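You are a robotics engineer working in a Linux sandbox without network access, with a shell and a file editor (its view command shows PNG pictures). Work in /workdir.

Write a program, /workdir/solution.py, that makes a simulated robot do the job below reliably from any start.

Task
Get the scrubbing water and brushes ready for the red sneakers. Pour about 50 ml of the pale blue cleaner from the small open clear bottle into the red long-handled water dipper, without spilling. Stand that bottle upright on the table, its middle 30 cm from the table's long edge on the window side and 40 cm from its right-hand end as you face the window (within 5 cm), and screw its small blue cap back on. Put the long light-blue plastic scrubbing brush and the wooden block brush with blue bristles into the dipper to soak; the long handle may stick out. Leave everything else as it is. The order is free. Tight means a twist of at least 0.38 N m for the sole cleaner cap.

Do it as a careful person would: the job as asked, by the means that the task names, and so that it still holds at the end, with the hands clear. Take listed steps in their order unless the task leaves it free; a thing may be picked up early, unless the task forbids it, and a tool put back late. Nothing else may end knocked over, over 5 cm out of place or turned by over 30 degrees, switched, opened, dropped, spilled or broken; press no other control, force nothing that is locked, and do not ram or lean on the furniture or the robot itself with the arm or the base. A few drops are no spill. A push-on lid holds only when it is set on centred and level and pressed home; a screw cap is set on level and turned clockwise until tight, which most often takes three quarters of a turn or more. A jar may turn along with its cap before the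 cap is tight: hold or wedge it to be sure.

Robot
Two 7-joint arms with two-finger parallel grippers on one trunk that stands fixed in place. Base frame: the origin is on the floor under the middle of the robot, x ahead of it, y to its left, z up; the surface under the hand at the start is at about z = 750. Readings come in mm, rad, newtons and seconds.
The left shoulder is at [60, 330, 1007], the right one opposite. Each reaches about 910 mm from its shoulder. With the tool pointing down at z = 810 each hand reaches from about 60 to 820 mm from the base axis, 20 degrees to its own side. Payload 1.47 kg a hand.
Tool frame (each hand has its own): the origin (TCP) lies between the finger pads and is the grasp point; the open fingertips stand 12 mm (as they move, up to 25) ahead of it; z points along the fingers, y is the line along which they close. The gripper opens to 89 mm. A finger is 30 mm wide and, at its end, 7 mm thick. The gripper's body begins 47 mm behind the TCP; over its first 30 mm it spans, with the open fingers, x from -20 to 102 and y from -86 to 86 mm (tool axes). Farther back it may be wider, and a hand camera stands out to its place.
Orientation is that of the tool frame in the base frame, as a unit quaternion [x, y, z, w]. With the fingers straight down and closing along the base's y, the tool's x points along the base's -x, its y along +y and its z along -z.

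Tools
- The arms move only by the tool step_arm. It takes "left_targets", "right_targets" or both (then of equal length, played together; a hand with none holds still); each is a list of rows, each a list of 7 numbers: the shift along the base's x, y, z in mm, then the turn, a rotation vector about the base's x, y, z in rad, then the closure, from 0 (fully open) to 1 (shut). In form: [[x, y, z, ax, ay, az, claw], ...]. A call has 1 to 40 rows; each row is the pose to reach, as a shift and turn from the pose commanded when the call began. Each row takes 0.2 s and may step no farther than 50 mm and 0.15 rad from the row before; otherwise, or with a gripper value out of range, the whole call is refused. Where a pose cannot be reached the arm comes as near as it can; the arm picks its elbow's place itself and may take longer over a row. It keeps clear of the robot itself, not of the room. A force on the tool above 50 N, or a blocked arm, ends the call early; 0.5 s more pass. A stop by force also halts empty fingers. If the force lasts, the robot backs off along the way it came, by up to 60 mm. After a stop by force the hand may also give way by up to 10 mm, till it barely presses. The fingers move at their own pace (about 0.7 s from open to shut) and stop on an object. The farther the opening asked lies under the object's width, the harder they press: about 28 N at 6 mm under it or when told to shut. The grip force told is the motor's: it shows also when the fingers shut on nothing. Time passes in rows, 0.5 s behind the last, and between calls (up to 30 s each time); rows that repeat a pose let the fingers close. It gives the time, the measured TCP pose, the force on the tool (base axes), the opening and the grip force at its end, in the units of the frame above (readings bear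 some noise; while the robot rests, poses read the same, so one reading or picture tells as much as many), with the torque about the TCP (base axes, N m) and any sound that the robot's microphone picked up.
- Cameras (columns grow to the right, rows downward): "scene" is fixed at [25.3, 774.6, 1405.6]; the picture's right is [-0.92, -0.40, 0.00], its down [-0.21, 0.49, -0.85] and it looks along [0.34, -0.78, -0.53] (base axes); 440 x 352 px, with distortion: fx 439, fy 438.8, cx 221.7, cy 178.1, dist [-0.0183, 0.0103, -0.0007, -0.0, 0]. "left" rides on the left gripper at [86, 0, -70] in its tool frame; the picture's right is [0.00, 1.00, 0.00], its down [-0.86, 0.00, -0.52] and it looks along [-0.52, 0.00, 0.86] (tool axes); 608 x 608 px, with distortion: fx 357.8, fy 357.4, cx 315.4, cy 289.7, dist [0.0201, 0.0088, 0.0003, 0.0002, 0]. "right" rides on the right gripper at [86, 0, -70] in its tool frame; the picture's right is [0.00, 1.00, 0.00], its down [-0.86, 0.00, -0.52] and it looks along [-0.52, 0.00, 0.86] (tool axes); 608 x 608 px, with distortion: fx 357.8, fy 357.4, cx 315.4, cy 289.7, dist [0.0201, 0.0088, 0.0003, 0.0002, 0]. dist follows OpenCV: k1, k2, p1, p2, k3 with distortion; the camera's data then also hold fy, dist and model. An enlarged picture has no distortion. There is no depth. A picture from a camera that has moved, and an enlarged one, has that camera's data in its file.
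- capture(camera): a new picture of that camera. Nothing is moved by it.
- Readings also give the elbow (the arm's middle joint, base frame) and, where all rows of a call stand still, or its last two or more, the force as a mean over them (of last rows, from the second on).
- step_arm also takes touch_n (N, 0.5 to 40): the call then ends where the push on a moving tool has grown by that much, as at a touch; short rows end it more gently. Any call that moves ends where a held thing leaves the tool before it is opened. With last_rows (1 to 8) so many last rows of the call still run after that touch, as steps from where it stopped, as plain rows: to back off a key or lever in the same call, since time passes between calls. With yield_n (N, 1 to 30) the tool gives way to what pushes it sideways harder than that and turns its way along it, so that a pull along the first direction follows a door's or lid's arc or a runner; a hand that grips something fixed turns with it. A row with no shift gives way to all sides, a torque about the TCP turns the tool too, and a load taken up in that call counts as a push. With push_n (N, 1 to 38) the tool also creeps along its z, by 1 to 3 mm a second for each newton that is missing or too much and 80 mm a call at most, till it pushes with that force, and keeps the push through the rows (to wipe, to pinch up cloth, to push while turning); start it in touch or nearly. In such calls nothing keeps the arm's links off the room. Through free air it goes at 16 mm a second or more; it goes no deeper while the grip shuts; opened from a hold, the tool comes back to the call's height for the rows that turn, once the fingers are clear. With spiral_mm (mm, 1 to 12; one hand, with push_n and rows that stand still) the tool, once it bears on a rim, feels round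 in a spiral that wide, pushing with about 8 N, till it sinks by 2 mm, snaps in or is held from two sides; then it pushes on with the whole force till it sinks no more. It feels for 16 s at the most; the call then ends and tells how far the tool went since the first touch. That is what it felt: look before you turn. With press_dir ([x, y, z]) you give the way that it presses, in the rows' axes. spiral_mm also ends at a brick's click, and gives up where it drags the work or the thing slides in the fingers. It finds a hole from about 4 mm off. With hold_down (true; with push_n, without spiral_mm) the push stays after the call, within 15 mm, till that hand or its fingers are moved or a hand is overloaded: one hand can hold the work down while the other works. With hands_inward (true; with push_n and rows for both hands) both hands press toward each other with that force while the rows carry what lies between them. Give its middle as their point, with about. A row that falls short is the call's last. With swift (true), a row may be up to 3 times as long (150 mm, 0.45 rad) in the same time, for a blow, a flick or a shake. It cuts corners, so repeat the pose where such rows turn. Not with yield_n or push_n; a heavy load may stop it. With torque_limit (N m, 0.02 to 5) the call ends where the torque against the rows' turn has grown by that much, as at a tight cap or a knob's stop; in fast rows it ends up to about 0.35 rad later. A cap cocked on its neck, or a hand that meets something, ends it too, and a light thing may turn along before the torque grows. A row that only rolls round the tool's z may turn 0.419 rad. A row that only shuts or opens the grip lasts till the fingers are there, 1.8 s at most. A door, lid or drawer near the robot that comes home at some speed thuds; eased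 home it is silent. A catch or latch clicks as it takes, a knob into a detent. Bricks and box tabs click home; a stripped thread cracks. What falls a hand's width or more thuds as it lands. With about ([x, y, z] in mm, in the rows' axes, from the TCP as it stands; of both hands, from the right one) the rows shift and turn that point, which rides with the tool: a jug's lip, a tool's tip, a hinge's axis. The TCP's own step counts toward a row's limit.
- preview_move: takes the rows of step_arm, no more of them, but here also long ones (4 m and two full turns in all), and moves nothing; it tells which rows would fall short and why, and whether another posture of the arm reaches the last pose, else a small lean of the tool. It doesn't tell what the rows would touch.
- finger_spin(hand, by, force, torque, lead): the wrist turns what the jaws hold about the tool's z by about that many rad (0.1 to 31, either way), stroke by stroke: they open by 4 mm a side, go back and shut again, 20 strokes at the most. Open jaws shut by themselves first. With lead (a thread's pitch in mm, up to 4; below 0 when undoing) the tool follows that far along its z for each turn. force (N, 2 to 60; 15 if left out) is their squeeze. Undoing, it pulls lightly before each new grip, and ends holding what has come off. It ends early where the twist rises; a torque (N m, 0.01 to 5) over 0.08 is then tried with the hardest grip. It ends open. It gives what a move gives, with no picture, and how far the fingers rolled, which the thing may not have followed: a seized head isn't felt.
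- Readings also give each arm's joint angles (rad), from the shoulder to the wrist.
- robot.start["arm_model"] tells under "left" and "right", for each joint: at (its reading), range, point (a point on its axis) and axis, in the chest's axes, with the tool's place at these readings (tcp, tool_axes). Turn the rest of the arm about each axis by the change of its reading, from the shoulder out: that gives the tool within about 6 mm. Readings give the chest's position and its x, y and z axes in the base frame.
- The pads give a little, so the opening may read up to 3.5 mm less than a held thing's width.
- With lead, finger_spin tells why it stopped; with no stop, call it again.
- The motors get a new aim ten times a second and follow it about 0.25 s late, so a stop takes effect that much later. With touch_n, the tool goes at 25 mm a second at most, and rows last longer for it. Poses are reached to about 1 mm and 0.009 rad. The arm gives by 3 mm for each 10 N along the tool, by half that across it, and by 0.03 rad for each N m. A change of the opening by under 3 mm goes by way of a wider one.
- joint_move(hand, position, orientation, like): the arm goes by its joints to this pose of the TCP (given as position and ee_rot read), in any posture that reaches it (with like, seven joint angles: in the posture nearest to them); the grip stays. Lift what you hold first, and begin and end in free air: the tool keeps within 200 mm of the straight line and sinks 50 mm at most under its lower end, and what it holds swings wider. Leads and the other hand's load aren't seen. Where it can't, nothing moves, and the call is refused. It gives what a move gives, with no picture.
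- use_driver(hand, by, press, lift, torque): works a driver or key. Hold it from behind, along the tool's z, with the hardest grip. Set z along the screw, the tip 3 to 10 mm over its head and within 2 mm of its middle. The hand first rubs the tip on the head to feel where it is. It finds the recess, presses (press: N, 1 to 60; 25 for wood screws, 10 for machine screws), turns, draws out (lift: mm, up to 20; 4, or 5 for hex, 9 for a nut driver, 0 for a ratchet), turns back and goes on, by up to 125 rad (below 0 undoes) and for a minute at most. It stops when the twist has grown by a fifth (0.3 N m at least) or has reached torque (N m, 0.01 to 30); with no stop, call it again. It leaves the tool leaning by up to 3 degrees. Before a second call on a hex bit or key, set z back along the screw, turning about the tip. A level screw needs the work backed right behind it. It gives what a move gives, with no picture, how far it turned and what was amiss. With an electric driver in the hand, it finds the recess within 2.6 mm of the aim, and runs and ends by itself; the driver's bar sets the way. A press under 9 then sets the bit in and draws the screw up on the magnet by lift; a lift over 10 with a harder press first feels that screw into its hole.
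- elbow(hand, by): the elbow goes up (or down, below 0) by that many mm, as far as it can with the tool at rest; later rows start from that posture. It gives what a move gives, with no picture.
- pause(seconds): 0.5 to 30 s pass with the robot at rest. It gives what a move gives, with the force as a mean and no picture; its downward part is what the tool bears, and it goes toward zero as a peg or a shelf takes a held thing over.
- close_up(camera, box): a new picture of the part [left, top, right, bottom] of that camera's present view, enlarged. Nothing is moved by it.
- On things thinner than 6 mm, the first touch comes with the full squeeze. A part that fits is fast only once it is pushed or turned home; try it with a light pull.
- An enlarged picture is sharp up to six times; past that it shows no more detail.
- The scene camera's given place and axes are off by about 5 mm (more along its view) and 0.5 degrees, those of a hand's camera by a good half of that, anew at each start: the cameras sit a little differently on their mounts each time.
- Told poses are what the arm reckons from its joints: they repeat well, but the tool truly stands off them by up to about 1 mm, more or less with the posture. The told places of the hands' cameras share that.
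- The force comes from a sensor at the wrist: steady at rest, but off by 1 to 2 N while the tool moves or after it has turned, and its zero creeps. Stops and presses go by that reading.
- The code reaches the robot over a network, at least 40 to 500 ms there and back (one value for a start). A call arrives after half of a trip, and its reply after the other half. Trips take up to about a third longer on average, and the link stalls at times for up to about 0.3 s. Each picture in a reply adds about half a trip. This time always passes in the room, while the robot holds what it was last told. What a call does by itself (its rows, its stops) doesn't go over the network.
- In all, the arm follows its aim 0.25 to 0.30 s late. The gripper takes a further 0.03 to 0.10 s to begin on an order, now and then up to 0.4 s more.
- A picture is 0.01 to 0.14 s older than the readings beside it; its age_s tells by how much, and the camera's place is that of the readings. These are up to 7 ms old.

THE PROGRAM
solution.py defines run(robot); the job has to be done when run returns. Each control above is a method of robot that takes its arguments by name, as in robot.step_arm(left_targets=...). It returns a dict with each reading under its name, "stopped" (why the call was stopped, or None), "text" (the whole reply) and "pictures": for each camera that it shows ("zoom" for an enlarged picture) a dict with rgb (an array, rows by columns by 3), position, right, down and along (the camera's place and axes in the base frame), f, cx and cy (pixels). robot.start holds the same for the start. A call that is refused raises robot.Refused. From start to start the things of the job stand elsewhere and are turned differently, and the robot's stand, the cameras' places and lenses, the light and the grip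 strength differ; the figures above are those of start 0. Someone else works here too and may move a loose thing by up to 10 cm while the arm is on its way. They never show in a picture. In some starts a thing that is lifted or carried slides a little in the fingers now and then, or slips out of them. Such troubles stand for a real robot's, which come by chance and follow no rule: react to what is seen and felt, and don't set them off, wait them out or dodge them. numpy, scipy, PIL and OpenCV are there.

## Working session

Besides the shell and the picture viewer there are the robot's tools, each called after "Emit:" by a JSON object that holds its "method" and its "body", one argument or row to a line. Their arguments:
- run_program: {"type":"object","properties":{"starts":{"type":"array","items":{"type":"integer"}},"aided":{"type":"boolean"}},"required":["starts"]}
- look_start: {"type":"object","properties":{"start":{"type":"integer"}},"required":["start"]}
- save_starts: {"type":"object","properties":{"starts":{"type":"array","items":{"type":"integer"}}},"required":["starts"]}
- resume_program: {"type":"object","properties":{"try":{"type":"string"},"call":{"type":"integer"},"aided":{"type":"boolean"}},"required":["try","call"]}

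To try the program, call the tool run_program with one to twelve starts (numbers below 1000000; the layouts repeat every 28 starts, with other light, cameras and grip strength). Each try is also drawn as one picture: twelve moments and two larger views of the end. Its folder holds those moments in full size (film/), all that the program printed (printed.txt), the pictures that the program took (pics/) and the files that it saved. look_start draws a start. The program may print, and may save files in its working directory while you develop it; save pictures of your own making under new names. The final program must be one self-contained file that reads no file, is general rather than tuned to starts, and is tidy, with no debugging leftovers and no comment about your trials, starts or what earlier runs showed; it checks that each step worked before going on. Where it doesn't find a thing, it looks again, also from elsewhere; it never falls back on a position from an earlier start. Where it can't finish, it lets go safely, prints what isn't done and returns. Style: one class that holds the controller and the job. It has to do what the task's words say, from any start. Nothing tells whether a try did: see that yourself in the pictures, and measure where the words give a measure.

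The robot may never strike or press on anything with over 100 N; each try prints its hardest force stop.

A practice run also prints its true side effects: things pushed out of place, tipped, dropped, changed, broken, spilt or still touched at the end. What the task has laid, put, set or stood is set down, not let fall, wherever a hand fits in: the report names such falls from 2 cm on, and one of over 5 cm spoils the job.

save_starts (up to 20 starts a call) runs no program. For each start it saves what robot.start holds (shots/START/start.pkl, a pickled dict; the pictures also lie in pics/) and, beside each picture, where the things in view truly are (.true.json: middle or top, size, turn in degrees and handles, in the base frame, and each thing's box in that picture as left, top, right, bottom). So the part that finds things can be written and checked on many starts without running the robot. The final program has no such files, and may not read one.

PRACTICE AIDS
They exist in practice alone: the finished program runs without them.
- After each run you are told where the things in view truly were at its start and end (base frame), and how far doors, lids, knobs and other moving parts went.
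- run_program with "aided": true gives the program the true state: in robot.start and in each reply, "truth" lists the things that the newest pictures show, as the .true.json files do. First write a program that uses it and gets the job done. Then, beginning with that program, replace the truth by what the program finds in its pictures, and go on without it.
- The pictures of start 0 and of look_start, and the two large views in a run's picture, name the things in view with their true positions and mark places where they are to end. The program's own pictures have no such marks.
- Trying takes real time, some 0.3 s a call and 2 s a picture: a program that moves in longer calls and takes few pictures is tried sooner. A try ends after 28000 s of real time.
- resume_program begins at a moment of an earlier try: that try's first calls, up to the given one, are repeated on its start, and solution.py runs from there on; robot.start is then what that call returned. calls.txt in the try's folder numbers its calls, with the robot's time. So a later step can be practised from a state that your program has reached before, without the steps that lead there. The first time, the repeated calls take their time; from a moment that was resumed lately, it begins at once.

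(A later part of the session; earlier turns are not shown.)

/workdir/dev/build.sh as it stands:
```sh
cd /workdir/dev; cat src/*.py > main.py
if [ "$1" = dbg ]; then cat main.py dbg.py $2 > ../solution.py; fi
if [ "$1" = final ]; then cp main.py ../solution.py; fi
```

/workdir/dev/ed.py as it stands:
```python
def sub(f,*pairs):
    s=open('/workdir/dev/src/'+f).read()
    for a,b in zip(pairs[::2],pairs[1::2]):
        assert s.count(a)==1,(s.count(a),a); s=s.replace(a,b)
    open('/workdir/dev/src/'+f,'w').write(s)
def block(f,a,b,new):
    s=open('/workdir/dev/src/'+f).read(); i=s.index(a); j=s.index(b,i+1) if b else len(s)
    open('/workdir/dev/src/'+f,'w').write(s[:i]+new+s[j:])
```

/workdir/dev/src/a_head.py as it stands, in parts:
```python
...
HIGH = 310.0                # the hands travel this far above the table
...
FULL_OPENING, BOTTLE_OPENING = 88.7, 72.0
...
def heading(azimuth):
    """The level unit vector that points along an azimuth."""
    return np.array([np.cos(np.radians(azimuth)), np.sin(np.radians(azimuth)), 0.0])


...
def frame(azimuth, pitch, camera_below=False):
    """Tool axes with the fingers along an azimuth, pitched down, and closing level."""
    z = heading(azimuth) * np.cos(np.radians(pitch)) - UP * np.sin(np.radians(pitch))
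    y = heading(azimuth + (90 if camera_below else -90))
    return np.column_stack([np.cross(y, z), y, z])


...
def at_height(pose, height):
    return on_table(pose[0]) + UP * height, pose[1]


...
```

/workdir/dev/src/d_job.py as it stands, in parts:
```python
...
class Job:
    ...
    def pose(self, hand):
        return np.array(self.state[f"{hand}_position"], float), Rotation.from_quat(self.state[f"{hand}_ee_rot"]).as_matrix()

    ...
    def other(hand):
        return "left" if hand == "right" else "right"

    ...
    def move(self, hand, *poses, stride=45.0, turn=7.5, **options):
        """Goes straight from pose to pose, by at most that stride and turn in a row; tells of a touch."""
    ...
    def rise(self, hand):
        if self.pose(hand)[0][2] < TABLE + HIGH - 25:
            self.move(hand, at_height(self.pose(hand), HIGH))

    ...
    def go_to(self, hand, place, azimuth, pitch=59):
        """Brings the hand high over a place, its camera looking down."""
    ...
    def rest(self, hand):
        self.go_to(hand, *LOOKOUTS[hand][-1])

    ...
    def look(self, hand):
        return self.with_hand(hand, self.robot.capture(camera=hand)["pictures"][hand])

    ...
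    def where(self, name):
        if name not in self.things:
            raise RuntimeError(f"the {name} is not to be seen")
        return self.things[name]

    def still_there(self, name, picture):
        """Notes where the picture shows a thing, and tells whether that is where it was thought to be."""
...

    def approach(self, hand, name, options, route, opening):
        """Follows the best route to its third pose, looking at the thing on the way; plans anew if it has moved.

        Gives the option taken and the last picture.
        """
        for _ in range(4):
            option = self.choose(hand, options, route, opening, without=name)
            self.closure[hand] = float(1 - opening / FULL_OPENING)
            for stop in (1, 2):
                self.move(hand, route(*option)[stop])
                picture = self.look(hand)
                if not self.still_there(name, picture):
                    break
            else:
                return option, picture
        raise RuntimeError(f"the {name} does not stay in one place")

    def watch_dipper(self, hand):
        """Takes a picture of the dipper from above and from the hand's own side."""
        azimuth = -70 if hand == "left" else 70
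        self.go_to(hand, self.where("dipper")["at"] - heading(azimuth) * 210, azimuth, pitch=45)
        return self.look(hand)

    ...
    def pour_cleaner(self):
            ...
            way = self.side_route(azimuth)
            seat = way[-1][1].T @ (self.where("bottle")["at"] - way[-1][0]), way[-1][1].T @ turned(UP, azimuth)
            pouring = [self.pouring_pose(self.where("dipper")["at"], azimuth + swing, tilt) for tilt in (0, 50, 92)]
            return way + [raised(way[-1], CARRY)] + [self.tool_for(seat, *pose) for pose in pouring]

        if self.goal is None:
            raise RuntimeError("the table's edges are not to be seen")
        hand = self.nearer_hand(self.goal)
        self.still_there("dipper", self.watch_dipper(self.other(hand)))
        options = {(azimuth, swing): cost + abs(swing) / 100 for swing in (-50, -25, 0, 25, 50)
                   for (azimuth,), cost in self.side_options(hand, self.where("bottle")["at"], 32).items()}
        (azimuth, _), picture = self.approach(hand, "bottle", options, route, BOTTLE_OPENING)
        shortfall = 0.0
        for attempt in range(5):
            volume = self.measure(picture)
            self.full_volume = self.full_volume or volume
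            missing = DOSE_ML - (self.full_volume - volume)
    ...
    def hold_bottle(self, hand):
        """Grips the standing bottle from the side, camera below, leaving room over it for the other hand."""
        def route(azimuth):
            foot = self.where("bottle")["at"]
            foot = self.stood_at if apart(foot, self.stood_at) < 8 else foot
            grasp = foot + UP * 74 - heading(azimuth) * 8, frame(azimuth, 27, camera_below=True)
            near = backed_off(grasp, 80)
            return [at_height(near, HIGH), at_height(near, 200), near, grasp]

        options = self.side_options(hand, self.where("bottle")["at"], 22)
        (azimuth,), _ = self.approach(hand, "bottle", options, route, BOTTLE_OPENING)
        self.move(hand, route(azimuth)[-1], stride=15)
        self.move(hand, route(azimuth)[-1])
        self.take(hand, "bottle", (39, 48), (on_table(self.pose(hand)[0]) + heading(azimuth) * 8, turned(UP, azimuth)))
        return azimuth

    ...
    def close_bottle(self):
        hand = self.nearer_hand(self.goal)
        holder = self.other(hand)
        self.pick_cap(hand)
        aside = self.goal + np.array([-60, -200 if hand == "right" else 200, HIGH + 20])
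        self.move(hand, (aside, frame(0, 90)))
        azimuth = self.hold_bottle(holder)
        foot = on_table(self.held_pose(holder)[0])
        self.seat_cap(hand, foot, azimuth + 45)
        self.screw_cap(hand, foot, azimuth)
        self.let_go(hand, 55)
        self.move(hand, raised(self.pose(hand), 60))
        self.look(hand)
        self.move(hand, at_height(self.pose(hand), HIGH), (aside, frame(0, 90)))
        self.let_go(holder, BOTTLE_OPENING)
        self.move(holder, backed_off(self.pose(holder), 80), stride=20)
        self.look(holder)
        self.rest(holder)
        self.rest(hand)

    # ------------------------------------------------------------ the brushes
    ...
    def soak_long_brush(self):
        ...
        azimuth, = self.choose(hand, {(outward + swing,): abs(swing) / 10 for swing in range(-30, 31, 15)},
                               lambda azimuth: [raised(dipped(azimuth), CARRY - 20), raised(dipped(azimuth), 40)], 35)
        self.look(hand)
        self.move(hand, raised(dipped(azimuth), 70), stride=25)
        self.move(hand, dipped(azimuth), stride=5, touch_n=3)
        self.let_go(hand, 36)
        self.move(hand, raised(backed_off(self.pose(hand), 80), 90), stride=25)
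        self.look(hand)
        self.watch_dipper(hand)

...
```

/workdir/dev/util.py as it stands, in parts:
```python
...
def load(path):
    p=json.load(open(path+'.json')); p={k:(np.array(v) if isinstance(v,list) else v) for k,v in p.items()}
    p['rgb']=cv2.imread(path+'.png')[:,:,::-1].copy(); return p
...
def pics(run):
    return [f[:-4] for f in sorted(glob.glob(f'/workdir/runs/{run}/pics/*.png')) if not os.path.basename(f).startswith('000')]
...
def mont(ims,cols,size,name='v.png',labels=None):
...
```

Emit:
{"method": "run_program", "body": {
  "starts": [2,6],
  "aided": true
}}

```text
start 2: the program ran to its end; ended at 90 s after 58 calls; force stops 0; side effects: sole cleaner/cap is still touched; picture: runs/011_start2/film.png
truly, at the start (base frame, mm): sole cleaner bottle middle [640.0, -82.0, 808.0], turned 104.0 degrees; red water dipper middle [368.0, 9.0, 812.0], turned -125.0 degrees; right table top top [606.0, -330.0, 750.0], turned -90.0 degrees; blue scrubbing brush middle [389.0, 247.0, 765.0], turned -111.0 degrees; blue-bristled block brush middle [295.0, 170.0, 771.0], turned -90.0 degrees; soap pump middle [499.0, 152.0, 912.0], slid to -0.0 (shut 0.0, open 10.0); pump top middle [498.0, 156.0, 823.0], turned -90.0 degrees; white spray cap middle [589.0, 118.0, 867.0], turned -102.0 degrees; soap pump bottle middle [498.0, 156.0, 813.0], turned -90.0 degrees; white cleaner spray button middle [592.0, 161.0, 856.0], slid to -0.0 (shut 0.0, open 4.0); clear spray cap middle [592.0, 161.0, 848.0], turned -90.0 degrees
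truly, at the end (base frame, mm): sole cleaner bottle middle [654.0, -166.0, 808.0], turned 80.0 degrees; red water dipper middle [368.0, 9.0, 812.0], turned -125.0 degrees; right table top top [606.0, -330.0, 750.0], turned -90.0 degrees; blue scrubbing brush middle [389.0, 247.0, 765.0], turned -111.0 degrees; blue-bristled block brush middle [295.0, 170.0, 771.0], turned -90.0 degrees; sole cleaner cap middle [593.0, -366.0, 1061.0], turned -75.0 degrees; glass jar middle [665.0, -365.0, 836.0], turned -90.0 degrees; white spray cap middle [589.0, 118.0, 867.0], turned -102.0 degrees; waterproofing spray can middle [589.0, 118.0, 805.0], turned -102.0 degrees; left red sneaker middle [754.0, 56.0, 834.0], turned 5.0 degrees; small spray bottle trigger middle [840.0, -471.0, 930.0], turned to -0.0 degrees (shut 0.0, open 20.0); soap pump middle [499.0, 152.0, 912.0], slid to -0.0 (shut 0.0, open 10.0); phone middle [396.0, -302.0, 755.0], turned -95.0 degrees; white cleaner spray button middle [592.0, 161.0, 856.0], slid to -0.0 (shut 0.0, open 4.0); pump top middle [498.0, 156.0, 823.0], turned -90.0 degrees; clear spray cap middle [592.0, 161.0, 848.0], turned -90.0 degrees
truly, parts that move: soap pump slides from 0 (shut) to 10 (open) mm: -0 at the start, -0 to -0 on the way, -0 at the end; white cleaner spray button slides from 0 (shut) to 4 (open) mm: -0 at the start, -0 to -0 on the way, -0 at the end; small spray bottle trigger turns from 0 (shut) to 20 (open) degrees: -0 at the start, -0 to -0 on the way, -0 at the end
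Poured about 48 ml; the bottle stands at its place.
=_time.process_time(); o=f(*a,**k); _log('    ',name,show(o,*a),'(%.1fs)'%(_time.process_time()-t)); return o
                              ~^^^^^^^^
  File "solution.py", line 748, in still_there
    raise RuntimeError(f"the {name} is not where it was")
RuntimeError: the bottle is not where it was

start 6: the program ran to its end; ended at 87 s after 58 calls; force stops 0; side effects: sole cleaner/cap is still touched; picture: runs/011_start6/film.png
truly, at the start (base frame, mm): sole cleaner bottle middle [571.0, -190.0, 808.0], turned 136.0 degrees; red water dipper middle [318.0, -91.0, 812.0], turned -125.0 degrees; right table top top [556.0, -430.0, 750.0], turned -90.0 degrees; blue scrubbing brush middle [339.0, 147.0, 765.0], turned -111.0 degrees; blue-bristled block brush middle [245.0, 70.0, 771.0], turned -90.0 degrees; soap pump middle [449.0, 52.0, 912.0], slid to -0.0 (shut 0.0, open 10.0); pump top middle [448.0, 56.0, 823.0], turned -90.0 degrees; white spray cap middle [539.0, 18.0, 867.0], turned -102.0 degrees; white cleaner spray button middle [542.0, 61.0, 856.0], slid to -0.0 (shut 0.0, open 4.0); clear spray cap middle [542.0, 61.0, 848.0], turned -90.0 degrees; soap pump bottle middle [448.0, 56.0, 813.0], turned -90.0 degrees; waterproofing spray can middle [539.0, 18.0, 805.0], turned -102.0 degrees; white cleaner spray middle [542.0, 61.0, 798.0], turned -90.0 degrees; right red sneaker middle [485.0, 303.0, 801.0], turned -41.0 degrees; sole cleaner cap middle [470.0, -280.0, 757.0], turned -90.0 degrees; outer lace end middle [661.0, 144.0, 788.0]
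truly, at the end (base frame, mm): sole cleaner bottle middle [603.0, -264.0, 808.0], turned 121.0 degrees; red water dipper middle [318.0, -91.0, 812.0], turned -125.0 degrees; right table top top [556.0, -430.0, 750.0], turned -90.0 degrees; blue scrubbing brush middle [339.0, 147.0, 765.0], turned -111.0 degrees; blue-bristled block brush middle [245.0, 70.0, 771.0], turned -90.0 degrees; sole cleaner cap middle [545.0, -464.0, 1061.0], turned -75.0 degrees; white spray cap middle [539.0, 18.0, 867.0], turned -102.0 degrees; left red sneaker middle [704.0, -44.0, 834.0], turned 5.0 degrees; waterproofing spray can middle [539.0, 18.0, 805.0], turned -102.0 degrees; glass jar middle [615.0, -465.0, 836.0], turned -90.0 degrees; white cleaner spray button middle [542.0, 61.0, 856.0], slid to -0.0 (shut 0.0, open 4.0); clear spray cap middle [542.0, 61.0, 848.0], turned -90.0 degrees; soap pump middle [449.0, 52.0, 912.0], slid to -0.0 (shut 0.0, open 10.0); pump top middle [448.0, 56.0, 823.0], turned -90.0 degrees; white cleaner spray middle [542.0, 61.0, 798.0], turned -90.0 degrees; small spray bottle trigger middle [789.0, -571.0, 930.0], turned to -0.0 degrees (shut 0.0, open 20.0)
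truly, parts that move: soap pump slides from 0 (shut) to 10 (open) mm: -0 at the start, -0 to -0 on the way, -0 at the end; white cleaner spray button slides from 0 (shut) to 4 (open) mm: -0 at the start, -0 to -0 on the way, -0 at the end; small spray bottle trigger turns from 0 (shut) to 20 (open) degrees: -0 at the start, -0 to -0 on the way, -0 at the end
Poured about 50 ml; the bottle stands at its place.
=_time.process_time(); o=f(*a,**k); _log('    ',name,show(o,*a),'(%.1fs)'%(_time.process_time()-t)); return o
                              ~^^^^^^^^
  File "solution.py", line 748, in still_there
    raise RuntimeError(f"the {name} is not where it was")
RuntimeError: the bottle is not where it was
```

```bash
cd /workdir; cut -c1-210 runs/011_start2/trace.txt | sed 's/, /,/g' | head -150
```

```text
      TRUE bottle [640.0,-82.0,808.0] yaw 104.0 tilt 0 [750.0,866.0]
      TRUE dipper [368.0,9.0,812.0] yaw -125.0 tilt 0 [750.0,874.0]
      TRUE long [389.0,247.0,765.0] yaw -111.0 tilt 0 [750.0,780.0]
      TRUE block [295.0,170.0,771.0] yaw -90.0 tilt 0 [750.0,793.0]
     rate_routes ([0.0,0.0,0.0],[0.4,-0.2,0.0,1.9,-0.0,0.9,0.0]) (0.0s)
1 4.4 survey/go_to/choose r [560.1,-129.8,1150.0] F [1.6,-0.7,1.7] Tz 0.05 w 88.9 0.2 q [0.5,-0.2,-0.1,1.9,-0.3,0.9,0.6]  
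     choose [0.0] (0.1s)
2 pic 0 right <module>/survey/look
      TRUE cap [520.0,-180.0,757.0] yaw -90.0 tilt 0 [750.0,764.0]
     rate_routes ([0.0,0.0,0.0],[-0.3,-0.2,-0.0,1.9,0.4,1.0,-0.8]) (0.0s)
3 7.4 survey/go_to/choose r [560.2,-439.1,1150.0] F [1.7,-0.8,1.8] Tz 0.06 w 88.9 0.1 q [-0.3,-0.3,0.0,2.0,0.2,0.9,-0.3]  
     choose [0.0] (0.0s)
4 pic 1 right <module>/survey/look
     rate_routes ([0.0,0.1,0.3],[0.6,-0.3,-0.1,2.0,-0.1,0.9,0.2]) (0.0s)
5 12.1 survey/go_to/choose l [520.1,100.4,1149.6] F [0.2,1.1,0.4] Tz -0.1 w 88.9 0.0 q [0.4,-0.2,0.1,1.9,-0.3,1.0,0.7]  
     choose [0.0] (0.1s)
6 pic 2 left <module>/survey/look
     rate_routes ([0.0,0.0,0.0],[0.1,-0.9,0.0,2.4,0.4,1.3,-0.9]) (0.0s)
7 14.5 survey/go_to/choose l [350.1,210.1,1149.9] F [0.3,1.4,0.2] Tz -0.12 w 88.9 0.1 q [0.2,-1.0,0.0,2.4,0.2,1.2,-0.4]  
     choose [0.0] (0.1s)
8 pic 3 left <module>/survey/look
     survey ({'bottle': {'at': [639.1,-82.1,750.0],'share': 1.0},'cap': {'at': [518.0,-181.0,750.0],'share': 1.0},'dipper': {'at': [405.4,69.3,750.0],'share': 0.94},'long brush': {'at': [385.9,249.
     rate_routes ([0.0,0.0,0.0],[-0.5,-0.8,0.0,2.4,0.8,1.7,-1.6]) (0.0s)
9 17.4 watch_dipper/go_to/choose l [333.6,266.3,1150.3] F [0.2,1.2,0.1] Tz -0.06 w 88.9 0.0 q [-0.5,-0.8,0.0,2.4,0.8,1.7,-1.6]  
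     choose [0.0] (0.1s)
10 pic 4 left pour_cleaner/watch_dipper/look
     still_there ('dipper',True,{'at': [408.8,66.5,750.0],'share': 0.96}) (0.1s)
     rate_routes ([1.3,1.3,1.5,1.7],[-0.0,0.2,-0.1,1.9,1.3,1.3,-2.0]) (0.6s)
11 21.9 pour_cleaner/approach/choose r [608.6,-171.2,1060.2] F [0.4,-0.4,1.4] Tz 0.08 w 88.9 0.0 q [-0.0,0.1,-0.1,2.0,1.4,1.2,-2.0]  
12 preview every row is in reach
     choose [71.2,25.0] (0.7s)
13 23.4 pour_cleaner/approach/move r [609.3,-171.0,910.3] F [0.3,-0.6,1.4] Tz 0.07 w 72.2 0.1 q [0.0,0.4,-0.1,2.1,1.6,1.2,-2.4]  
14 pic 5 right pour_cleaner/approach/look
     still_there ('bottle',True,{'at': [640.8,-82.7,750.0],'share': 0.92}) (0.1s)
15 24.7 pour_cleaner/approach/move r [610.7,-172.4,834.2] F [0.6,-0.4,1.0] Tz 0.11 w 72.2 0.1 q [0.0,0.6,-0.1,2.0,1.6,1.2,-2.5]  
16 pic 6 right pour_cleaner/approach/look
     still_there ('bottle',True,{'at': [640.7,-82.8,750.0],'share': 0.88}) (0.0s)
     see_level 73.75 (0.1s)
17 26.8 <module>/pour_cleaner/move r [640.4,-82.7,799.4] F [0.5,-0.9,1.5] Tz 0.12 w 72.2 0.1 q [0.1,0.7,0.0,1.9,1.8,1.0,-2.6]  
18 28.6 pour_cleaner/take/grip r [640.5,-82.4,799.5] F [1.1,-0.7,1.4] Tz 0.15 w 43.3 27.5 q [0.1,0.7,0.0,1.9,1.8,1.0,-2.6]  
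19 pic 7 right pour_cleaner/check_seat/look
     see_slide ('bottle',[-1.7,-0.5,1.6,-0.1,-0.1],0.92) (0.0s)
20 31.0 <module>/pour_cleaner/move r [640.1,-82.5,989.6] F [0.9,-0.4,0.2] Tz 0.14 w 43.3 27.7 q [0.1,0.3,-0.0,1.9,1.6,1.0,-2.2]  
     rate_routes ([0.6,0.6,0.6,0.6],[0.1,0.3,-0.0,1.9,1.6,1.0,-2.2]) (0.1s)
21 preview every row is in reach
22 33.5 pour/choose/move r [422.7,-4.0,990.1] F [-0.2,-0.2,-0.6] Tz -0.01 w 43.3 28.0 q [0.2,0.0,0.1,2.3,1.4,1.3,-2.3]  
     choose [101.3] (0.2s)
23 pic 8 right pour/check_seat/look
      TRUE bottle [422.0,-4.0,999.0] yaw 133.0 tilt 0 [941.0,1057.0]
     see_slide ('bottle',[-1.9,-1.1,2.8,-0.2,-0.2],0.83) (0.2s)
24 pic 9 left pour_cleaner/pour/look
      TRUE bottle [423.0,-4.0,998.0] yaw 133.0 tilt 0 [940.0,1056.0]
     still_there ('dipper',True,{'at': [408.7,66.6,750.0],'share': 0.96}) (0.1s)
25 37.5 pour_cleaner/pour/move r [429.6,-34.5,912.2] F [1.0,-0.2,-0.2] Tz 0.01 w 43.3 28.3 q [0.4,0.0,0.3,2.2,0.1,0.9,-1.2]  
26 pic 10 left pour_cleaner/pour/look
      TRUE bottle [428.0,-27.0,916.0] yaw 154.0 tilt 62 [862.0,970.0]
     still_there ('dipper',True,{'at': [408.7,67.0,750.0],'share': 0.96}) (0.1s)
27 pic 11 right pour/check_seat/look
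     see_slide ('bottle',[-1.6,-1.1,1.7,-0.1,-0.4],0.93) (0.0s)
28 41.2 pour_cleaner/pour/move r [428.5,-33.6,911.2] F [1.1,-0.5,-0.3] Tz -0.05 w 43.3 28.0 q [0.5,0.2,0.3,2.0,-0.3,1.1,-0.9]  
29 pic 12 right pour/check_seat/look
      TRUE bottle [427.0,-25.0,912.0] yaw 180.0 tilt 83 [875.0,949.0]
     see_slide ('bottle',[-1.5,-1.1,2.9,-0.1,-0.3],0.89) (0.0s)
30 49.4 pour_cleaner/pour/move r [422.8,-3.8,987.4] F [0.2,-0.3,0.2] Tz 0.02 w 43.3 27.1 q [0.2,0.0,0.1,2.3,1.4,1.3,-2.3]  
     rate_routes ([0.1,0.2,0.9,2.2],[0.2,0.0,0.1,2.3,1.4,1.3,-2.3]) (0.1s)
31 preview every row is in reach
32 52.2 stand_bottle/choose/move r [654.6,-166.0,988.9] F [1.0,-0.7,0.6] Tz 0.18 w 43.3 27.5 q [0.1,0.2,0.0,2.1,1.9,0.7,-2.3]  
     choose [47.4] (0.1s)
33 54.0 pour_cleaner/stand_bottle/move r [655.1,-167.0,837.2] F [1.2,-0.5,1.0] Tz 0.18 w 43.3 27.4 q [0.1,0.5,-0.0,2.1,2.2,0.9,-2.7]  
34 pic 13 right stand_bottle/check_seat/look
      TRUE bottle [655.0,-167.0,846.0] yaw 79.0 tilt 0 [787.0,904.0]
     see_slide ('bottle',[-1.6,-0.6,2.5,-0.0,0.1],0.85) (0.2s)
35 56.0 stand_bottle/set_down/move r [653.7,-164.7,809.6] F [1.0,-0.8,0.7] Tz 0.19 w 43.3 27.5 q [0.1,0.6,-0.0,2.1,2.2,0.9,-2.7]  
36 57.9 stand_bottle/set_down/move r [654.2,-165.8,799.5] F [0.0,0.2,0.2] Tz -0.02 w 43.3 27.0 q [0.1,0.6,-0.1,2.1,2.2,0.9,-2.7] STOP stopped in row 7 (right hand): the force on the tool changed by as
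37 58.9 stand_bottle/let_go/grip r [654.2,-165.9,799.4] F [0.1,0.2,-0.1] Tz 0.0 w 72.5 0.0 q [0.1,0.6,-0.1,2.1,2.2,0.9,-2.7]  
38 61.4 pour_cleaner/stand_bottle/move r [590.4,-236.0,834.0] F [-0.2,0.1,0.1] Tz -0.02 w 72.5 0.0 q [0.0,0.4,-0.1,2.3,2.0,1.0,-2.7]  
39 pic 14 right <module>/pour_cleaner/look
      TRUE bottle [654.0,-166.0,808.0] yaw 80.0 tilt 0 [750.0,866.0]
     still_there ('bottle',True,{'at': [655.1,-166.3,750.0],'share': 1.0}) (0.0s)
     see_level 38.75 (0.1s)
     rate_routes ([0.1,0.1,0.1,0.1],[0.3,0.0,0.0,1.8,-0.0,1.4,-2.3]) (0.4s)
40 63.9 choose/rise/move r [590.3,-235.3,1060.8] F [0.2,0.2,0.2] Tz -0.01 w 72.5 0.0 q [0.0,-0.2,-0.1,2.3,1.6,0.8,-2.1]  
41 69.5 pick_cap/approach/choose r [518.2,-181.1,1060.0] F [0.1,0.7,-1.0] Tz -0.02 w 72.5 0.1 q [0.1,0.0,0.2,1.8,-0.0,1.4,2.1]  
42 preview every row is in reach
     choose [-15.0,-90.0] (0.5s)
43 70.9 pick_cap/approach/move r [517.9,-181.0,920.6] F [0.5,0.3,-0.9] Tz -0.01 w 52.3 0.1 q [0.1,0.1,0.2,2.1,-0.0,1.0,2.2]  
44 pic 15 right pick_cap/approach/look
     still_there ('cap',True,{'at': [519.7,-179.2,750.0],'share': 1.0}) (0.0s)
45 72.4 pick_cap/approach/move r [520.0,-179.1,825.1] F [0.5,0.6,-0.4] Tz -0.01 w 52.3 0.1 q [0.2,0.3,0.2,2.2,-0.1,0.7,2.2]  
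46 pic 16 right pick_cap/approach/look
     still_there ('cap',True,{'at': [519.6,-179.2,750.0],'share': 1.0}) (0.0s)
47 74.0 close_bottle/pick_cap/move r [518.7,-179.7,774.7] F [0.0,0.5,-1.1] Tz -0.01 w 52.3 0.0 q [0.2,0.4,0.1,2.2,-0.1,0.6,2.2]  
48 75.2 close_bottle/pick_cap/grip r [518.8,-179.7,775.1] F [-0.1,0.4,-0.9] Tz -0.02 w 30.0 10.5 q [0.2,0.4,0.1,2.2,-0.1,0.6,2.2]  
49 76.2 close_bottle/pick_cap/grip r [518.8,-179.7,775.1] F [0.0,0.7,-1.2] Tz -0.01 w 46.4 0.1 q [0.2,0.4,0.1,2.2,-0.1,0.6,2.2]  
50 79.2 close_bottle/pick_cap/move r [520.0,-178.3,776.0] F [0.6,0.5,-0.2] Tz -0.03 w 46.4 0.1 q [-0.1,0.4,0.4,2.2,-0.3,0.6,0.8]  
51 80.5 pick_cap/take/grip r [519.9,-179.0,775.3] F [0.5,0.4,-0.5] Tz -0.02 w 29.6 28.2 q [-0.1,0.4,0.4,2.2,-0.3,0.6,0.8]  
52 pic 17 right pick_cap/check_seat/look
      TRUE cap [519.0,-179.0,757.0] yaw -90.0 tilt 0 [750.0,764.0]
     see_slide ('cap',[-2.5,-0.8,-1.3,0.3,3.8],0.93) (0.1s)
53 82.9 close_bottle/pick_cap/move r [519.8,-179.6,1060.4] F [0.3,0.5,-0.6] Tz -0.02 w 29.6 27.6 q [-0.2,0.0,0.5,1.8,-0.0,1.4,0.6]  
54 84.5 <module>/close_bottle/move r [594.7,-365.3,1079.2] F [0.7,1.1,-0.7] Tz -0.02 w 29.6 27.9 q [-0.3,0.2,0.3,1.5,-0.1,1.5,-0.0]  
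     rate_routes ([0.3,0.5,0.6,0.8],[0.7,0.6,0.4,1.4,-1.4,1.1,-1.4]) (0.2s)
55 88.2 hold_bottle/approach/choose l [578.5,-142.4,1059.3] F [-0.8,-0.6,0.0] Tz 0.07 w 88.9 0.0 q [0.3,0.3,0.6,1.8,-1.6,0.6,-1.4]  
56 preview every row is in reach
     choose [-17.8] (0.2s)
57 89.6 hold_bottle/approach/move l [578.1,-141.2,950.3] F [0.0,-0.6,-0.3] Tz 0.07 w 72.2 0.1 q [0.4,0.5,0.5,1.8,-2.0,0.6,-1.1]  
58 pic 18 left hold_bottle/approach/look
      TRUE cap [594.0,-366.0,1061.0] yaw -75.0 tilt 0 [1054.0,1068.0]
Traceback (most recent call last):
  File "solution.py",line 1110,in run
    try: _run(_Spy(robot))
         ~~~~^^^^^^^^^^^^^
  File "solution.py",line 1065,in run
    Job(robot).run()
    ~~~~~~~~~~~~~~^^
  File "solution.py",line 1061,in run
    step()
    ~~~~^^
  File "solution.py",line 975,in close_bottle
    azimuth = self.hold_bottle(holder)
  File "solution.py",line 933,in hold_bottle
    (azimuth,),_ = self.approach(hand,"bottle",options,route,BOTTLE_OPENING)
                    ~~~~~~~~~~~~~^^^^^^^^^^^^^^^^^^^^^^^^^^^^^^^^^^^^^^^^^^^^^^^^
  File "solution.py",line 766,in approach
    if not self.still_there(name,picture):
           ~~~~~~~~~~~~~~~~^^^^^^^^^^^^^^^
  File "solution.py",line 1099,in g
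    t=_time.process_time(); o=f(*a,**k); _log('    ',name,show(o,*a),'(%.1fs)'%(_time.process_time()-t)); return o
                              ~^^^^^^^^
  File "solution.py",line 748,in still_there
    raise RuntimeError(f"the {name} is not where it was")
RuntimeError: the bottle is not where it was
```

```bash
cd /workdir/dev; wc -l src/*; python3 -c "
from util import *
L=pics('011_start2'); K=pics('011_start6')
mont([load(f)['rgb'] for f in (L[9],L[10],L[12],L[14],L[17],L[18],K[12],K[18])],4,380)"
```

```text
  150 src/a_head.py
   78 src/b_arm.py
  315 src/c_vision.py
  522 src/d_job.py
 1065 total
```

View /workdir/dev/v.png

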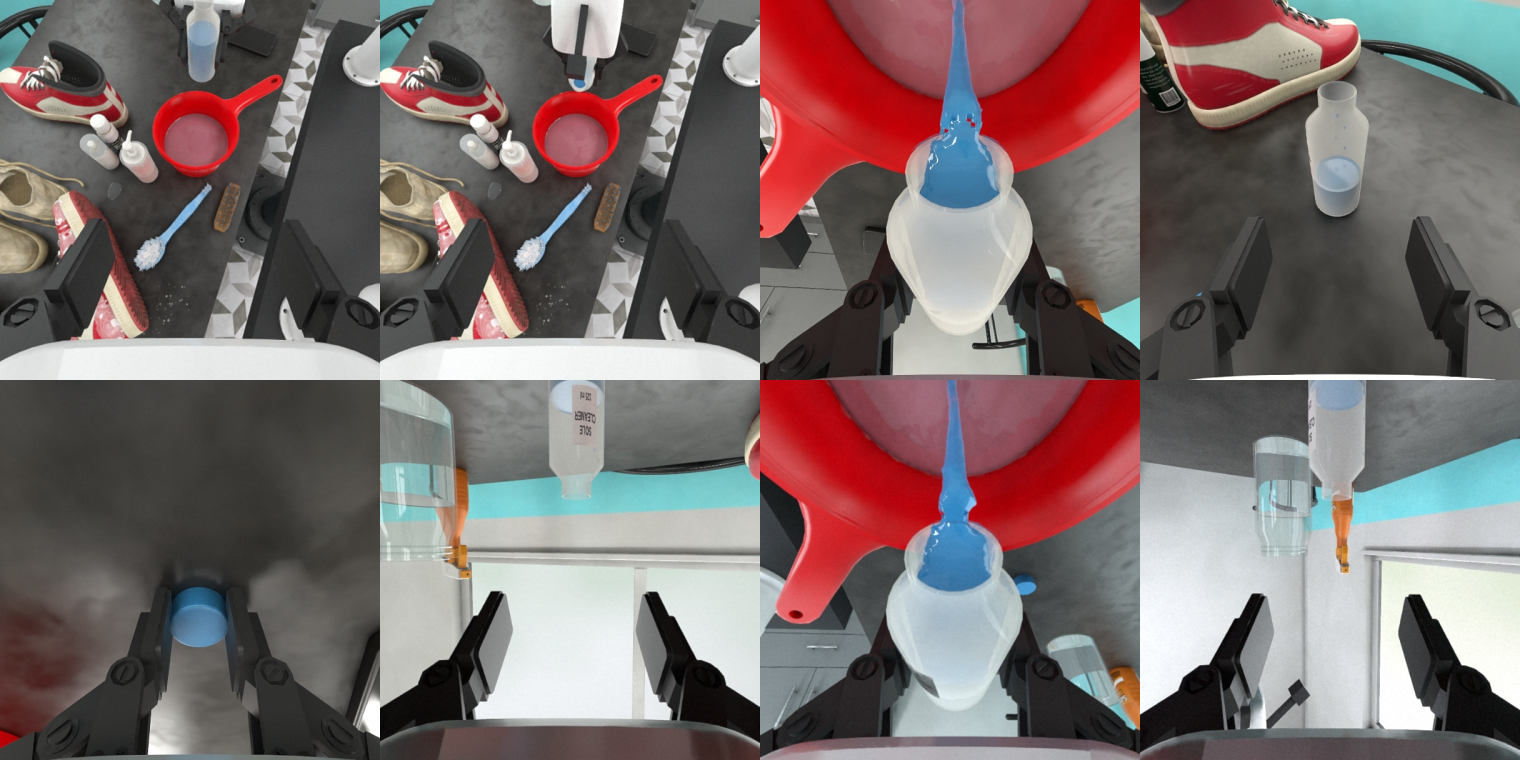

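```bash
cd /workdir/dev; python3 - <<'E'
from ed import *
sub('d_job.py','def approach(self, hand, name, options, route, opening):','def approach(self, hand, name, options, route, opening, eyes=None):',
'''                picture = self.look(hand)
                if not self.still_there(name, picture):''','''                picture = self.look(eyes or hand)
                if not self.still_there(name, picture):''',
'''    def watch_dipper(self, hand):
        """Takes a picture of the dipper from above and from the hand's own side."""
        azimuth = -70 if hand == "left" else 70
        self.go_to(hand, self.where("dipper")["at"] - heading(azimuth) * 210, azimuth, pitch=45)
''','''    def watch(self, hand, name):
        """Takes a picture of a thing from above and from the hand's own side, out of the other arm's way."""
        azimuth = -70 if hand == "left" else 70
        self.go_to(hand, self.where(name)["at"] - heading(azimuth) * 210, azimuth, pitch=50)
''','self.watch_dipper(self.other(hand))','self.watch(self.other(hand), "dipper")','        self.watch_dipper(hand)','        self.watch(hand, "dipper")',
'''(azimuth,), _ = self.approach(hand, "bottle", options, route, BOTTLE_OPENING)''','''(azimuth,), _ = self.approach(hand, "bottle", options, route, BOTTLE_OPENING, eyes=self.other(hand))''',
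'''        aside = self.goal + np.array([-60, -200 if hand == "right" else 200, HIGH + 20])
        self.move(hand, (aside, frame(0, 90)))
''','''        self.still_there("bottle", self.watch(hand, "bottle"))
''','''        self.move(hand, at_height(self.pose(hand), HIGH), (aside, frame(0, 90)))
''','''        self.watch(hand, "bottle")
''','''        self.rest(holder)
        self.rest(hand)
''','''        self.rise(holder)
        self.look(hand)
''')
E
sh build.sh dbg; cat > tr.sh <<'E'
# tr.sh run from to
sed 's/, /,/g; s/<module>\///; s/\.0\([],]\)/\1/g; s/stopped in row/row/; s/ hand): the /) /' /workdir/runs/$1/trace.txt | grep -v "preview every\| pic " | awk -v a=$2 -v b=$3 '/^[0-9]/{n=$1} n>=a&&n<=b' | cut -c1-${4:-190}
E
```

```text
(no output)
```

Emit:
{"method": "run_program", "body": {
  "starts": [10,11,12,25],
  "aided": true
}}

```text
start 10: the program ran to its end; ended at 59 s after 39 calls; force stops 0; side effects: none; picture: runs/012_start10/film.png
truly, at the start (base frame, mm): sole cleaner bottle middle [631.0, -59.0, 808.0], turned 18.0 degrees; red water dipper middle [318.0, 9.0, 812.0], turned -125.0 degrees; right table top top [556.0, -330.0, 750.0], turned -90.0 degrees; blue scrubbing brush middle [339.0, 247.0, 765.0], turned -111.0 degrees; blue-bristled block brush middle [245.0, 170.0, 771.0], turned -90.0 degrees; soap pump middle [449.0, 152.0, 912.0], slid to -0.0 (shut 0.0, open 10.0); pump top middle [448.0, 156.0, 823.0], turned -90.0 degrees; white spray cap middle [539.0, 118.0, 867.0], turned -102.0 degrees; white cleaner spray button middle [542.0, 161.0, 856.0], slid to -0.0 (shut 0.0, open 4.0); soap pump bottle middle [448.0, 156.0, 813.0], turned -90.0 degrees; clear spray cap middle [542.0, 161.0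, 848.0], turned -90.0 degrees; waterproofing spray can middle [539.0, 118.0, 805.0], turned -102.0 degrees; white cleaner spray middle [542.0, 161.0, 798.0], turned -90.0 degrees; sole cleaner cap middle [470.0, -180.0, 757.0], turned -90.0 degrees; right red sneaker middle [485.0, 403.0, 801.0], turned -41.0 degrees; phone middle [346.0, -302.0, 755.0], turned -95.0 degrees
truly, at the end (base frame, mm): sole cleaner bottle middle [611.0, -171.0, 808.0], turned 0.0 degrees; red water dipper middle [318.0, 9.0, 812.0], turned -125.0 degrees; right table top top [556.0, -330.0, 750.0], turned -90.0 degrees; blue scrubbing brush middle [339.0, 247.0, 765.0], turned -111.0 degrees; blue-bristled block brush middle [245.0, 170.0, 771.0], turned -90.0 degrees; sole cleaner cap middle [470.0, -180.0, 757.0], turned -90.0 degrees; glass jar middle [616.0, -365.0, 836.0], turned -91.0 degrees; phone middle [346.0, -302.0, 755.0], turned -95.0 degrees; soap pump middle [449.0, 152.0, 912.0], slid to -0.0 (shut 0.0, open 10.0); left red sneaker middle [704.0, 56.0, 834.0], turned 5.0 degrees; pump top middle [448.0, 156.0, 823.0], turned -90.0 degrees; small spray bottle trigger middle [789.0, -471.0, 930.0], turned to -0.0 degrees (shut 0.0, open 20.0); waterproofing spray can middle [539.0, 118.0, 805.0], turned -102.0 degrees; white spray cap middle [539.0, 118.0, 867.0], turned -102.0 degrees; small spray bottle middle [800.0, -500.0, 862.0], turned -70.0 degrees; soap pump bottle middle [448.0, 156.0, 813.0], turned -90.0 degrees
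truly, parts that move: soap pump slides from 0 (shut) to 10 (open) mm: -0 at the start, -0 to -0 on the way, -0 at the end; white cleaner spray button slides from 0 (shut) to 4 (open) mm: -0 at the start, -0 to -0 on the way, -0 at the end; small spray bottle trigger turns from 0 (shut) to 20 (open) degrees: -0 at the start, -0 to -0 on the way, -0 at the end
=_time.process_time(); o=f(*a,**k); _log('    ',name,show(o,*a),'(%.1fs)'%(_time.process_time()-t)); return o
                              ~^^^^^^^^
  File "solution.py", line 748, in still_there
    raise RuntimeError(f"the {name} is not where it was")
RuntimeError: the bottle is not where it was

start 11: the program ran to its end; ended at 209 s after 116 calls; force stops 0; side effects: none; picture: runs/012_start11/film.png
truly, at the start (base frame, mm): sole cleaner bottle middle [600.0, -159.0, 808.0], turned -110.0 degrees; red water dipper middle [318.0, -91.0, 812.0], turned -125.0 degrees; right table top top [556.0, -430.0, 750.0], turned -90.0 degrees; blue scrubbing brush middle [339.0, 147.0, 765.0], turned -111.0 degrees; blue-bristled block brush middle [245.0, 70.0, 771.0], turned -90.0 degrees; soap pump middle [449.0, 52.0, 912.0], slid to -0.0 (shut 0.0, open 10.0); pump top middle [448.0, 56.0, 823.0], turned -90.0 degrees; white spray cap middle [539.0, 18.0, 867.0], turned -102.0 degrees; white cleaner spray button middle [542.0, 61.0, 856.0], slid to -0.0 (shut 0.0, open 4.0); clear spray cap middle [542.0, 61.0, 848.0], turned -90.0 degrees; soap pump bottle middle [448.0, 56.0, 813.0], turned -90.0 degrees; right red sneaker middle [485.0, 303.0, 801.0], turned -41.0 degrees; waterproofing spray can middle [539.0, 18.0, 805.0], turned -102.0 degrees; white cleaner spray middle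 [542.0, 61.0, 798.0], turned -90.0 degrees; sole cleaner cap middle [470.0, -280.0, 757.0], turned -90.0 degrees; phone middle [346.0, -402.0, 755.0], turned -95.0 degrees
truly, at the end (base frame, mm): sole cleaner bottle middle [609.0, -266.0, 808.0], turned -125.0 degrees; red water dipper middle [318.0, -91.0, 812.0], turned -125.0 degrees; right table top top [556.0, -430.0, 750.0], turned -90.0 degrees; blue scrubbing brush middle [339.0, 147.0, 765.0], turned -111.0 degrees; blue-bristled block brush middle [351.0, -40.0, 818.0], turned 113.0 degrees; pump top middle [448.0, 56.0, 823.0], turned -90.0 degrees; soap pump middle [449.0, 52.0, 912.0], slid to -0.0 (shut 0.0, open 10.0); soap pump bottle middle [448.0, 56.0, 813.0], turned -90.0 degrees; white cleaner spray button middle [542.0, 61.0, 856.0], slid to -0.0 (shut 0.0, open 4.0); clear spray cap middle [542.0, 61.0, 848.0], turned -90.0 degrees; right red sneaker middle [485.0, 303.0, 801.0], turned -41.0 degrees; white spray cap middle [539.0, 18.0, 867.0], turned -102.0 degrees; white cleaner spray middle [542.0, 61.0, 798.0], turned -90.0 degrees; waterproofing spray can middle [539.0, 18.0, 805.0], turned -102.0 degrees; glass jar middle [615.0, -465.0, 836.0], turned -90.0 degrees; small spray bottle trigger middle [789.0, -571.0, 930.0], turned to -0.0 degrees (shut 0.0, open 20.0)
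truly, parts that move: soap pump slides from 0 (shut) to 10 (open) mm: -0 at the start, -0 to -0 on the way, -0 at the end; white cleaner spray button slides from 0 (shut) to 4 (open) mm: -0 at the start, -0 to -0 on the way, -0 at the end; small spray bottle trigger turns from 0 (shut) to 20 (open) degrees: -0 at the start, -0 to -0 on the way, -0 at the end
Poured about 50 ml; the bottle stands at its place.
The cap is tight after 349 degrees.
me.process_time(); o=f(*a,**k); _log('    ',name,show(o,*a),'(%.1fs)'%(_time.process_time()-t)); return o
                              ~^^^^^^^^
  File "solution.py", line 748, in still_there
    raise RuntimeError(f"the {name} is not where it was")
RuntimeError: the long brush is not where it was

start 12: the program ran to its end; ended at 242 s after 127 calls; force stops 0; side effects: none; picture: runs/012_start12/film.png
truly, at the start (base frame, mm): sole cleaner bottle middle [612.0, -181.0, 808.0], turned 24.0 degrees; red water dipper middle [368.0, -91.0, 812.0], turned -125.0 degrees; right table top top [606.0, -430.0, 750.0], turned -90.0 degrees; blue scrubbing brush middle [389.0, 147.0, 765.0], turned -111.0 degrees; blue-bristled block brush middle [295.0, 70.0, 771.0], turned -90.0 degrees; soap pump middle [499.0, 52.0, 912.0], slid to -0.0 (shut 0.0, open 10.0); pump top middle [498.0, 56.0, 823.0], turned -90.0 degrees; white spray cap middle [589.0, 18.0, 867.0], turned -102.0 degrees; soap pump bottle middle [498.0, 56.0, 813.0], turned -90.0 degrees; white cleaner spray button middle [592.0, 61.0, 856.0], slid to -0.0 (shut 0.0, open 4.0); clear spray cap middle [592.0, 61.0, 848.0], turned -90.0 degrees; waterproofing spray can middle [589.0, 18.0, 805.0], turned -102.0 degrees; white cleaner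 spray middle [592.0, 61.0, 798.0], turned -90.0 degrees; right red sneaker middle [535.0, 303.0, 801.0], turned -41.0 degrees; sole cleaner cap middle [520.0, -280.0, 757.0], turned -90.0 degrees
truly, at the end (base frame, mm): sole cleaner bottle middle [658.0, -271.0, 808.0], turned 13.0 degrees; red water dipper middle [368.0, -92.0, 812.0], turned -126.0 degrees; right table top top [606.0, -430.0, 750.0], turned -90.0 degrees; blue scrubbing brush middle [371.0, -19.0, 869.0], turned 134.0 degrees; blue-bristled block brush middle [410.0, -18.0, 817.0], turned 175.0 degrees; soap pump middle [499.0, 52.0, 912.0], slid to -0.0 (shut 0.0, open 10.0); pump top middle [498.0, 56.0, 823.0], turned -90.0 degrees; white spray cap middle [589.0, 18.0, 867.0], turned -102.0 degrees; soap pump bottle middle [498.0, 56.0, 813.0], turned -90.0 degrees; white cleaner spray button middle [592.0, 61.0, 856.0], slid to -0.0 (shut 0.0, open 4.0); clear spray cap middle [592.0, 61.0, 848.0], turned -90.0 degrees; waterproofing spray can middle [589.0, 18.0, 805.0], turned -102.0 degrees; white cleaner spray middle [592.0, 61.0, 798.0], turned -90.0 degrees; glass jar middle [665.0, -465.0, 836.0], turned -90.0 degrees; sole cleaner cap middle [658.0, -271.0, 862.0], turned -26.0 degrees; small spray bottle trigger middle [839.0, -571.0, 930.0], turned to -0.0 degrees (shut 0.0, open 20.0)
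truly, parts that move: soap pump slides from 0 (shut) to 10 (open) mm: -0 at the start, -0 to -0 on the way, -0 at the end; white cleaner spray button slides from 0 (shut) to 4 (open) mm: -0 at the start, -0 to -0 on the way, -0 at the end; small spray bottle trigger turns from 0 (shut) to 20 (open) degrees: -0 at the start, -0 to -0 on the way, -0 at the end
Poured about 50 ml; the bottle stands at its place.
The cap is tight after 348 degrees.
f.move(hand, raised(backed_off(self.pose(hand), 80), 90), stride=25)
    ~~~~~~~~~^^^^^^^^^^^^^^^^^^^^^^^^^^^^^^^^^^^^^^^^^^^^^^^^^^^^^^^^^^^^^^
  File "solution.py", line 604, in move
    raise RuntimeError(f"the {hand} hand fell short of its aim")
RuntimeError: the left hand fell short of its aim

start 25: the program ran to its end; ended at 122 s after 70 calls; force stops 0; side effects: sole cleaner is still touched; sole cleaner/cap is still touched; picture: runs/012_start25/film.png
truly, at the start (base frame, mm): sole cleaner bottle middle [667.0, -150.0, 808.0], turned 74.0 degrees; red water dipper middle [418.0, -41.0, 812.0], turned -125.0 degrees; right table top top [656.0, -380.0, 750.0], turned -90.0 degrees; blue scrubbing brush middle [439.0, 197.0, 765.0], turned -111.0 degrees; blue-bristled block brush middle [345.0, 120.0, 771.0], turned -90.0 degrees; soap pump middle [549.0, 102.0, 912.0], slid to -0.0 (shut 0.0, open 10.0); pump top middle [548.0, 106.0, 823.0], turned -90.0 degrees; white spray cap middle [639.0, 68.0, 867.0], turned -102.0 degrees; soap pump bottle middle [548.0, 106.0, 813.0], turned -90.0 degrees; white cleaner spray button middle [642.0, 111.0, 856.0], slid to -0.0 (shut 0.0, open 4.0); clear spray cap middle [642.0, 111.0, 848.0], turned -90.0 degrees; waterproofing spray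 can middle [639.0, 68.0, 805.0], turned -102.0 degrees; white cleaner spray middle [642.0, 111.0, 798.0], turned -90.0 degrees
truly, at the end (base frame, mm): sole cleaner bottle middle [693.0, -222.0, 808.0], turned 65.0 degrees; red water dipper middle [418.0, -41.0, 812.0], turned -125.0 degrees; right table top top [656.0, -380.0, 750.0], turned -90.0 degrees; blue scrubbing brush middle [439.0, 197.0, 765.0], turned -111.0 degrees; blue-bristled block brush middle [345.0, 120.0, 771.0], turned -90.0 degrees; sole cleaner cap middle [700.0, -222.0, 873.0], turned -52.0 degrees; glass jar middle [715.0, -415.0, 836.0], turned -90.0 degrees; left red sneaker middle [804.0, 6.0, 834.0], turned 5.0 degrees; phone middle [446.0, -352.0, 755.0], turned -95.0 degrees; waterproofing spray can middle [639.0, 68.0, 805.0], turned -102.0 degrees; white spray cap middle [639.0, 68.0, 867.0], turned -102.0 degrees; clear spray cap middle [642.0, 111.0, 848.0], turned -90.0 degrees; white cleaner spray middle [642.0, 111.0, 798.0], turned -90.0 degrees; white cleaner spray button middle [642.0, 111.0, 856.0], slid to -0.0 (shut 0.0, open 4.0); soap pump bottle middle [548.0, 106.0, 813.0], turned -90.0 degrees; small spray bottle trigger middle [890.0, -521.0, 930.0], turned to -0.0 degrees (shut 0.0, open 20.0)
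truly, parts that move: soap pump slides from 0 (shut) to 10 (open) mm: -0 at the start, -0 to -0 on the way, -0 at the end; white cleaner spray button slides from 0 (shut) to 4 (open) mm: -0 at the start, -0 to -0 on the way, -0 at the end; small spray bottle trigger turns from 0 (shut) to 20 (open) degrees: -0 at the start, -0 to -0 on the way, -0 at the end
Poured about 51 ml; the bottle stands at its place.

    ~~~~^^
  File "solution.py", line 976, in close_bottle
    self.seat_cap(hand, foot, azimuth + 45)
    ~~~~~~~~~~~~~^^^^^^^^^^^^^^^^^^^^^^^^^^
  File "solution.py", line 951, in seat_cap
    raise RuntimeError("the cap does not go over the neck")
RuntimeError: the cap does not go over the neck
```

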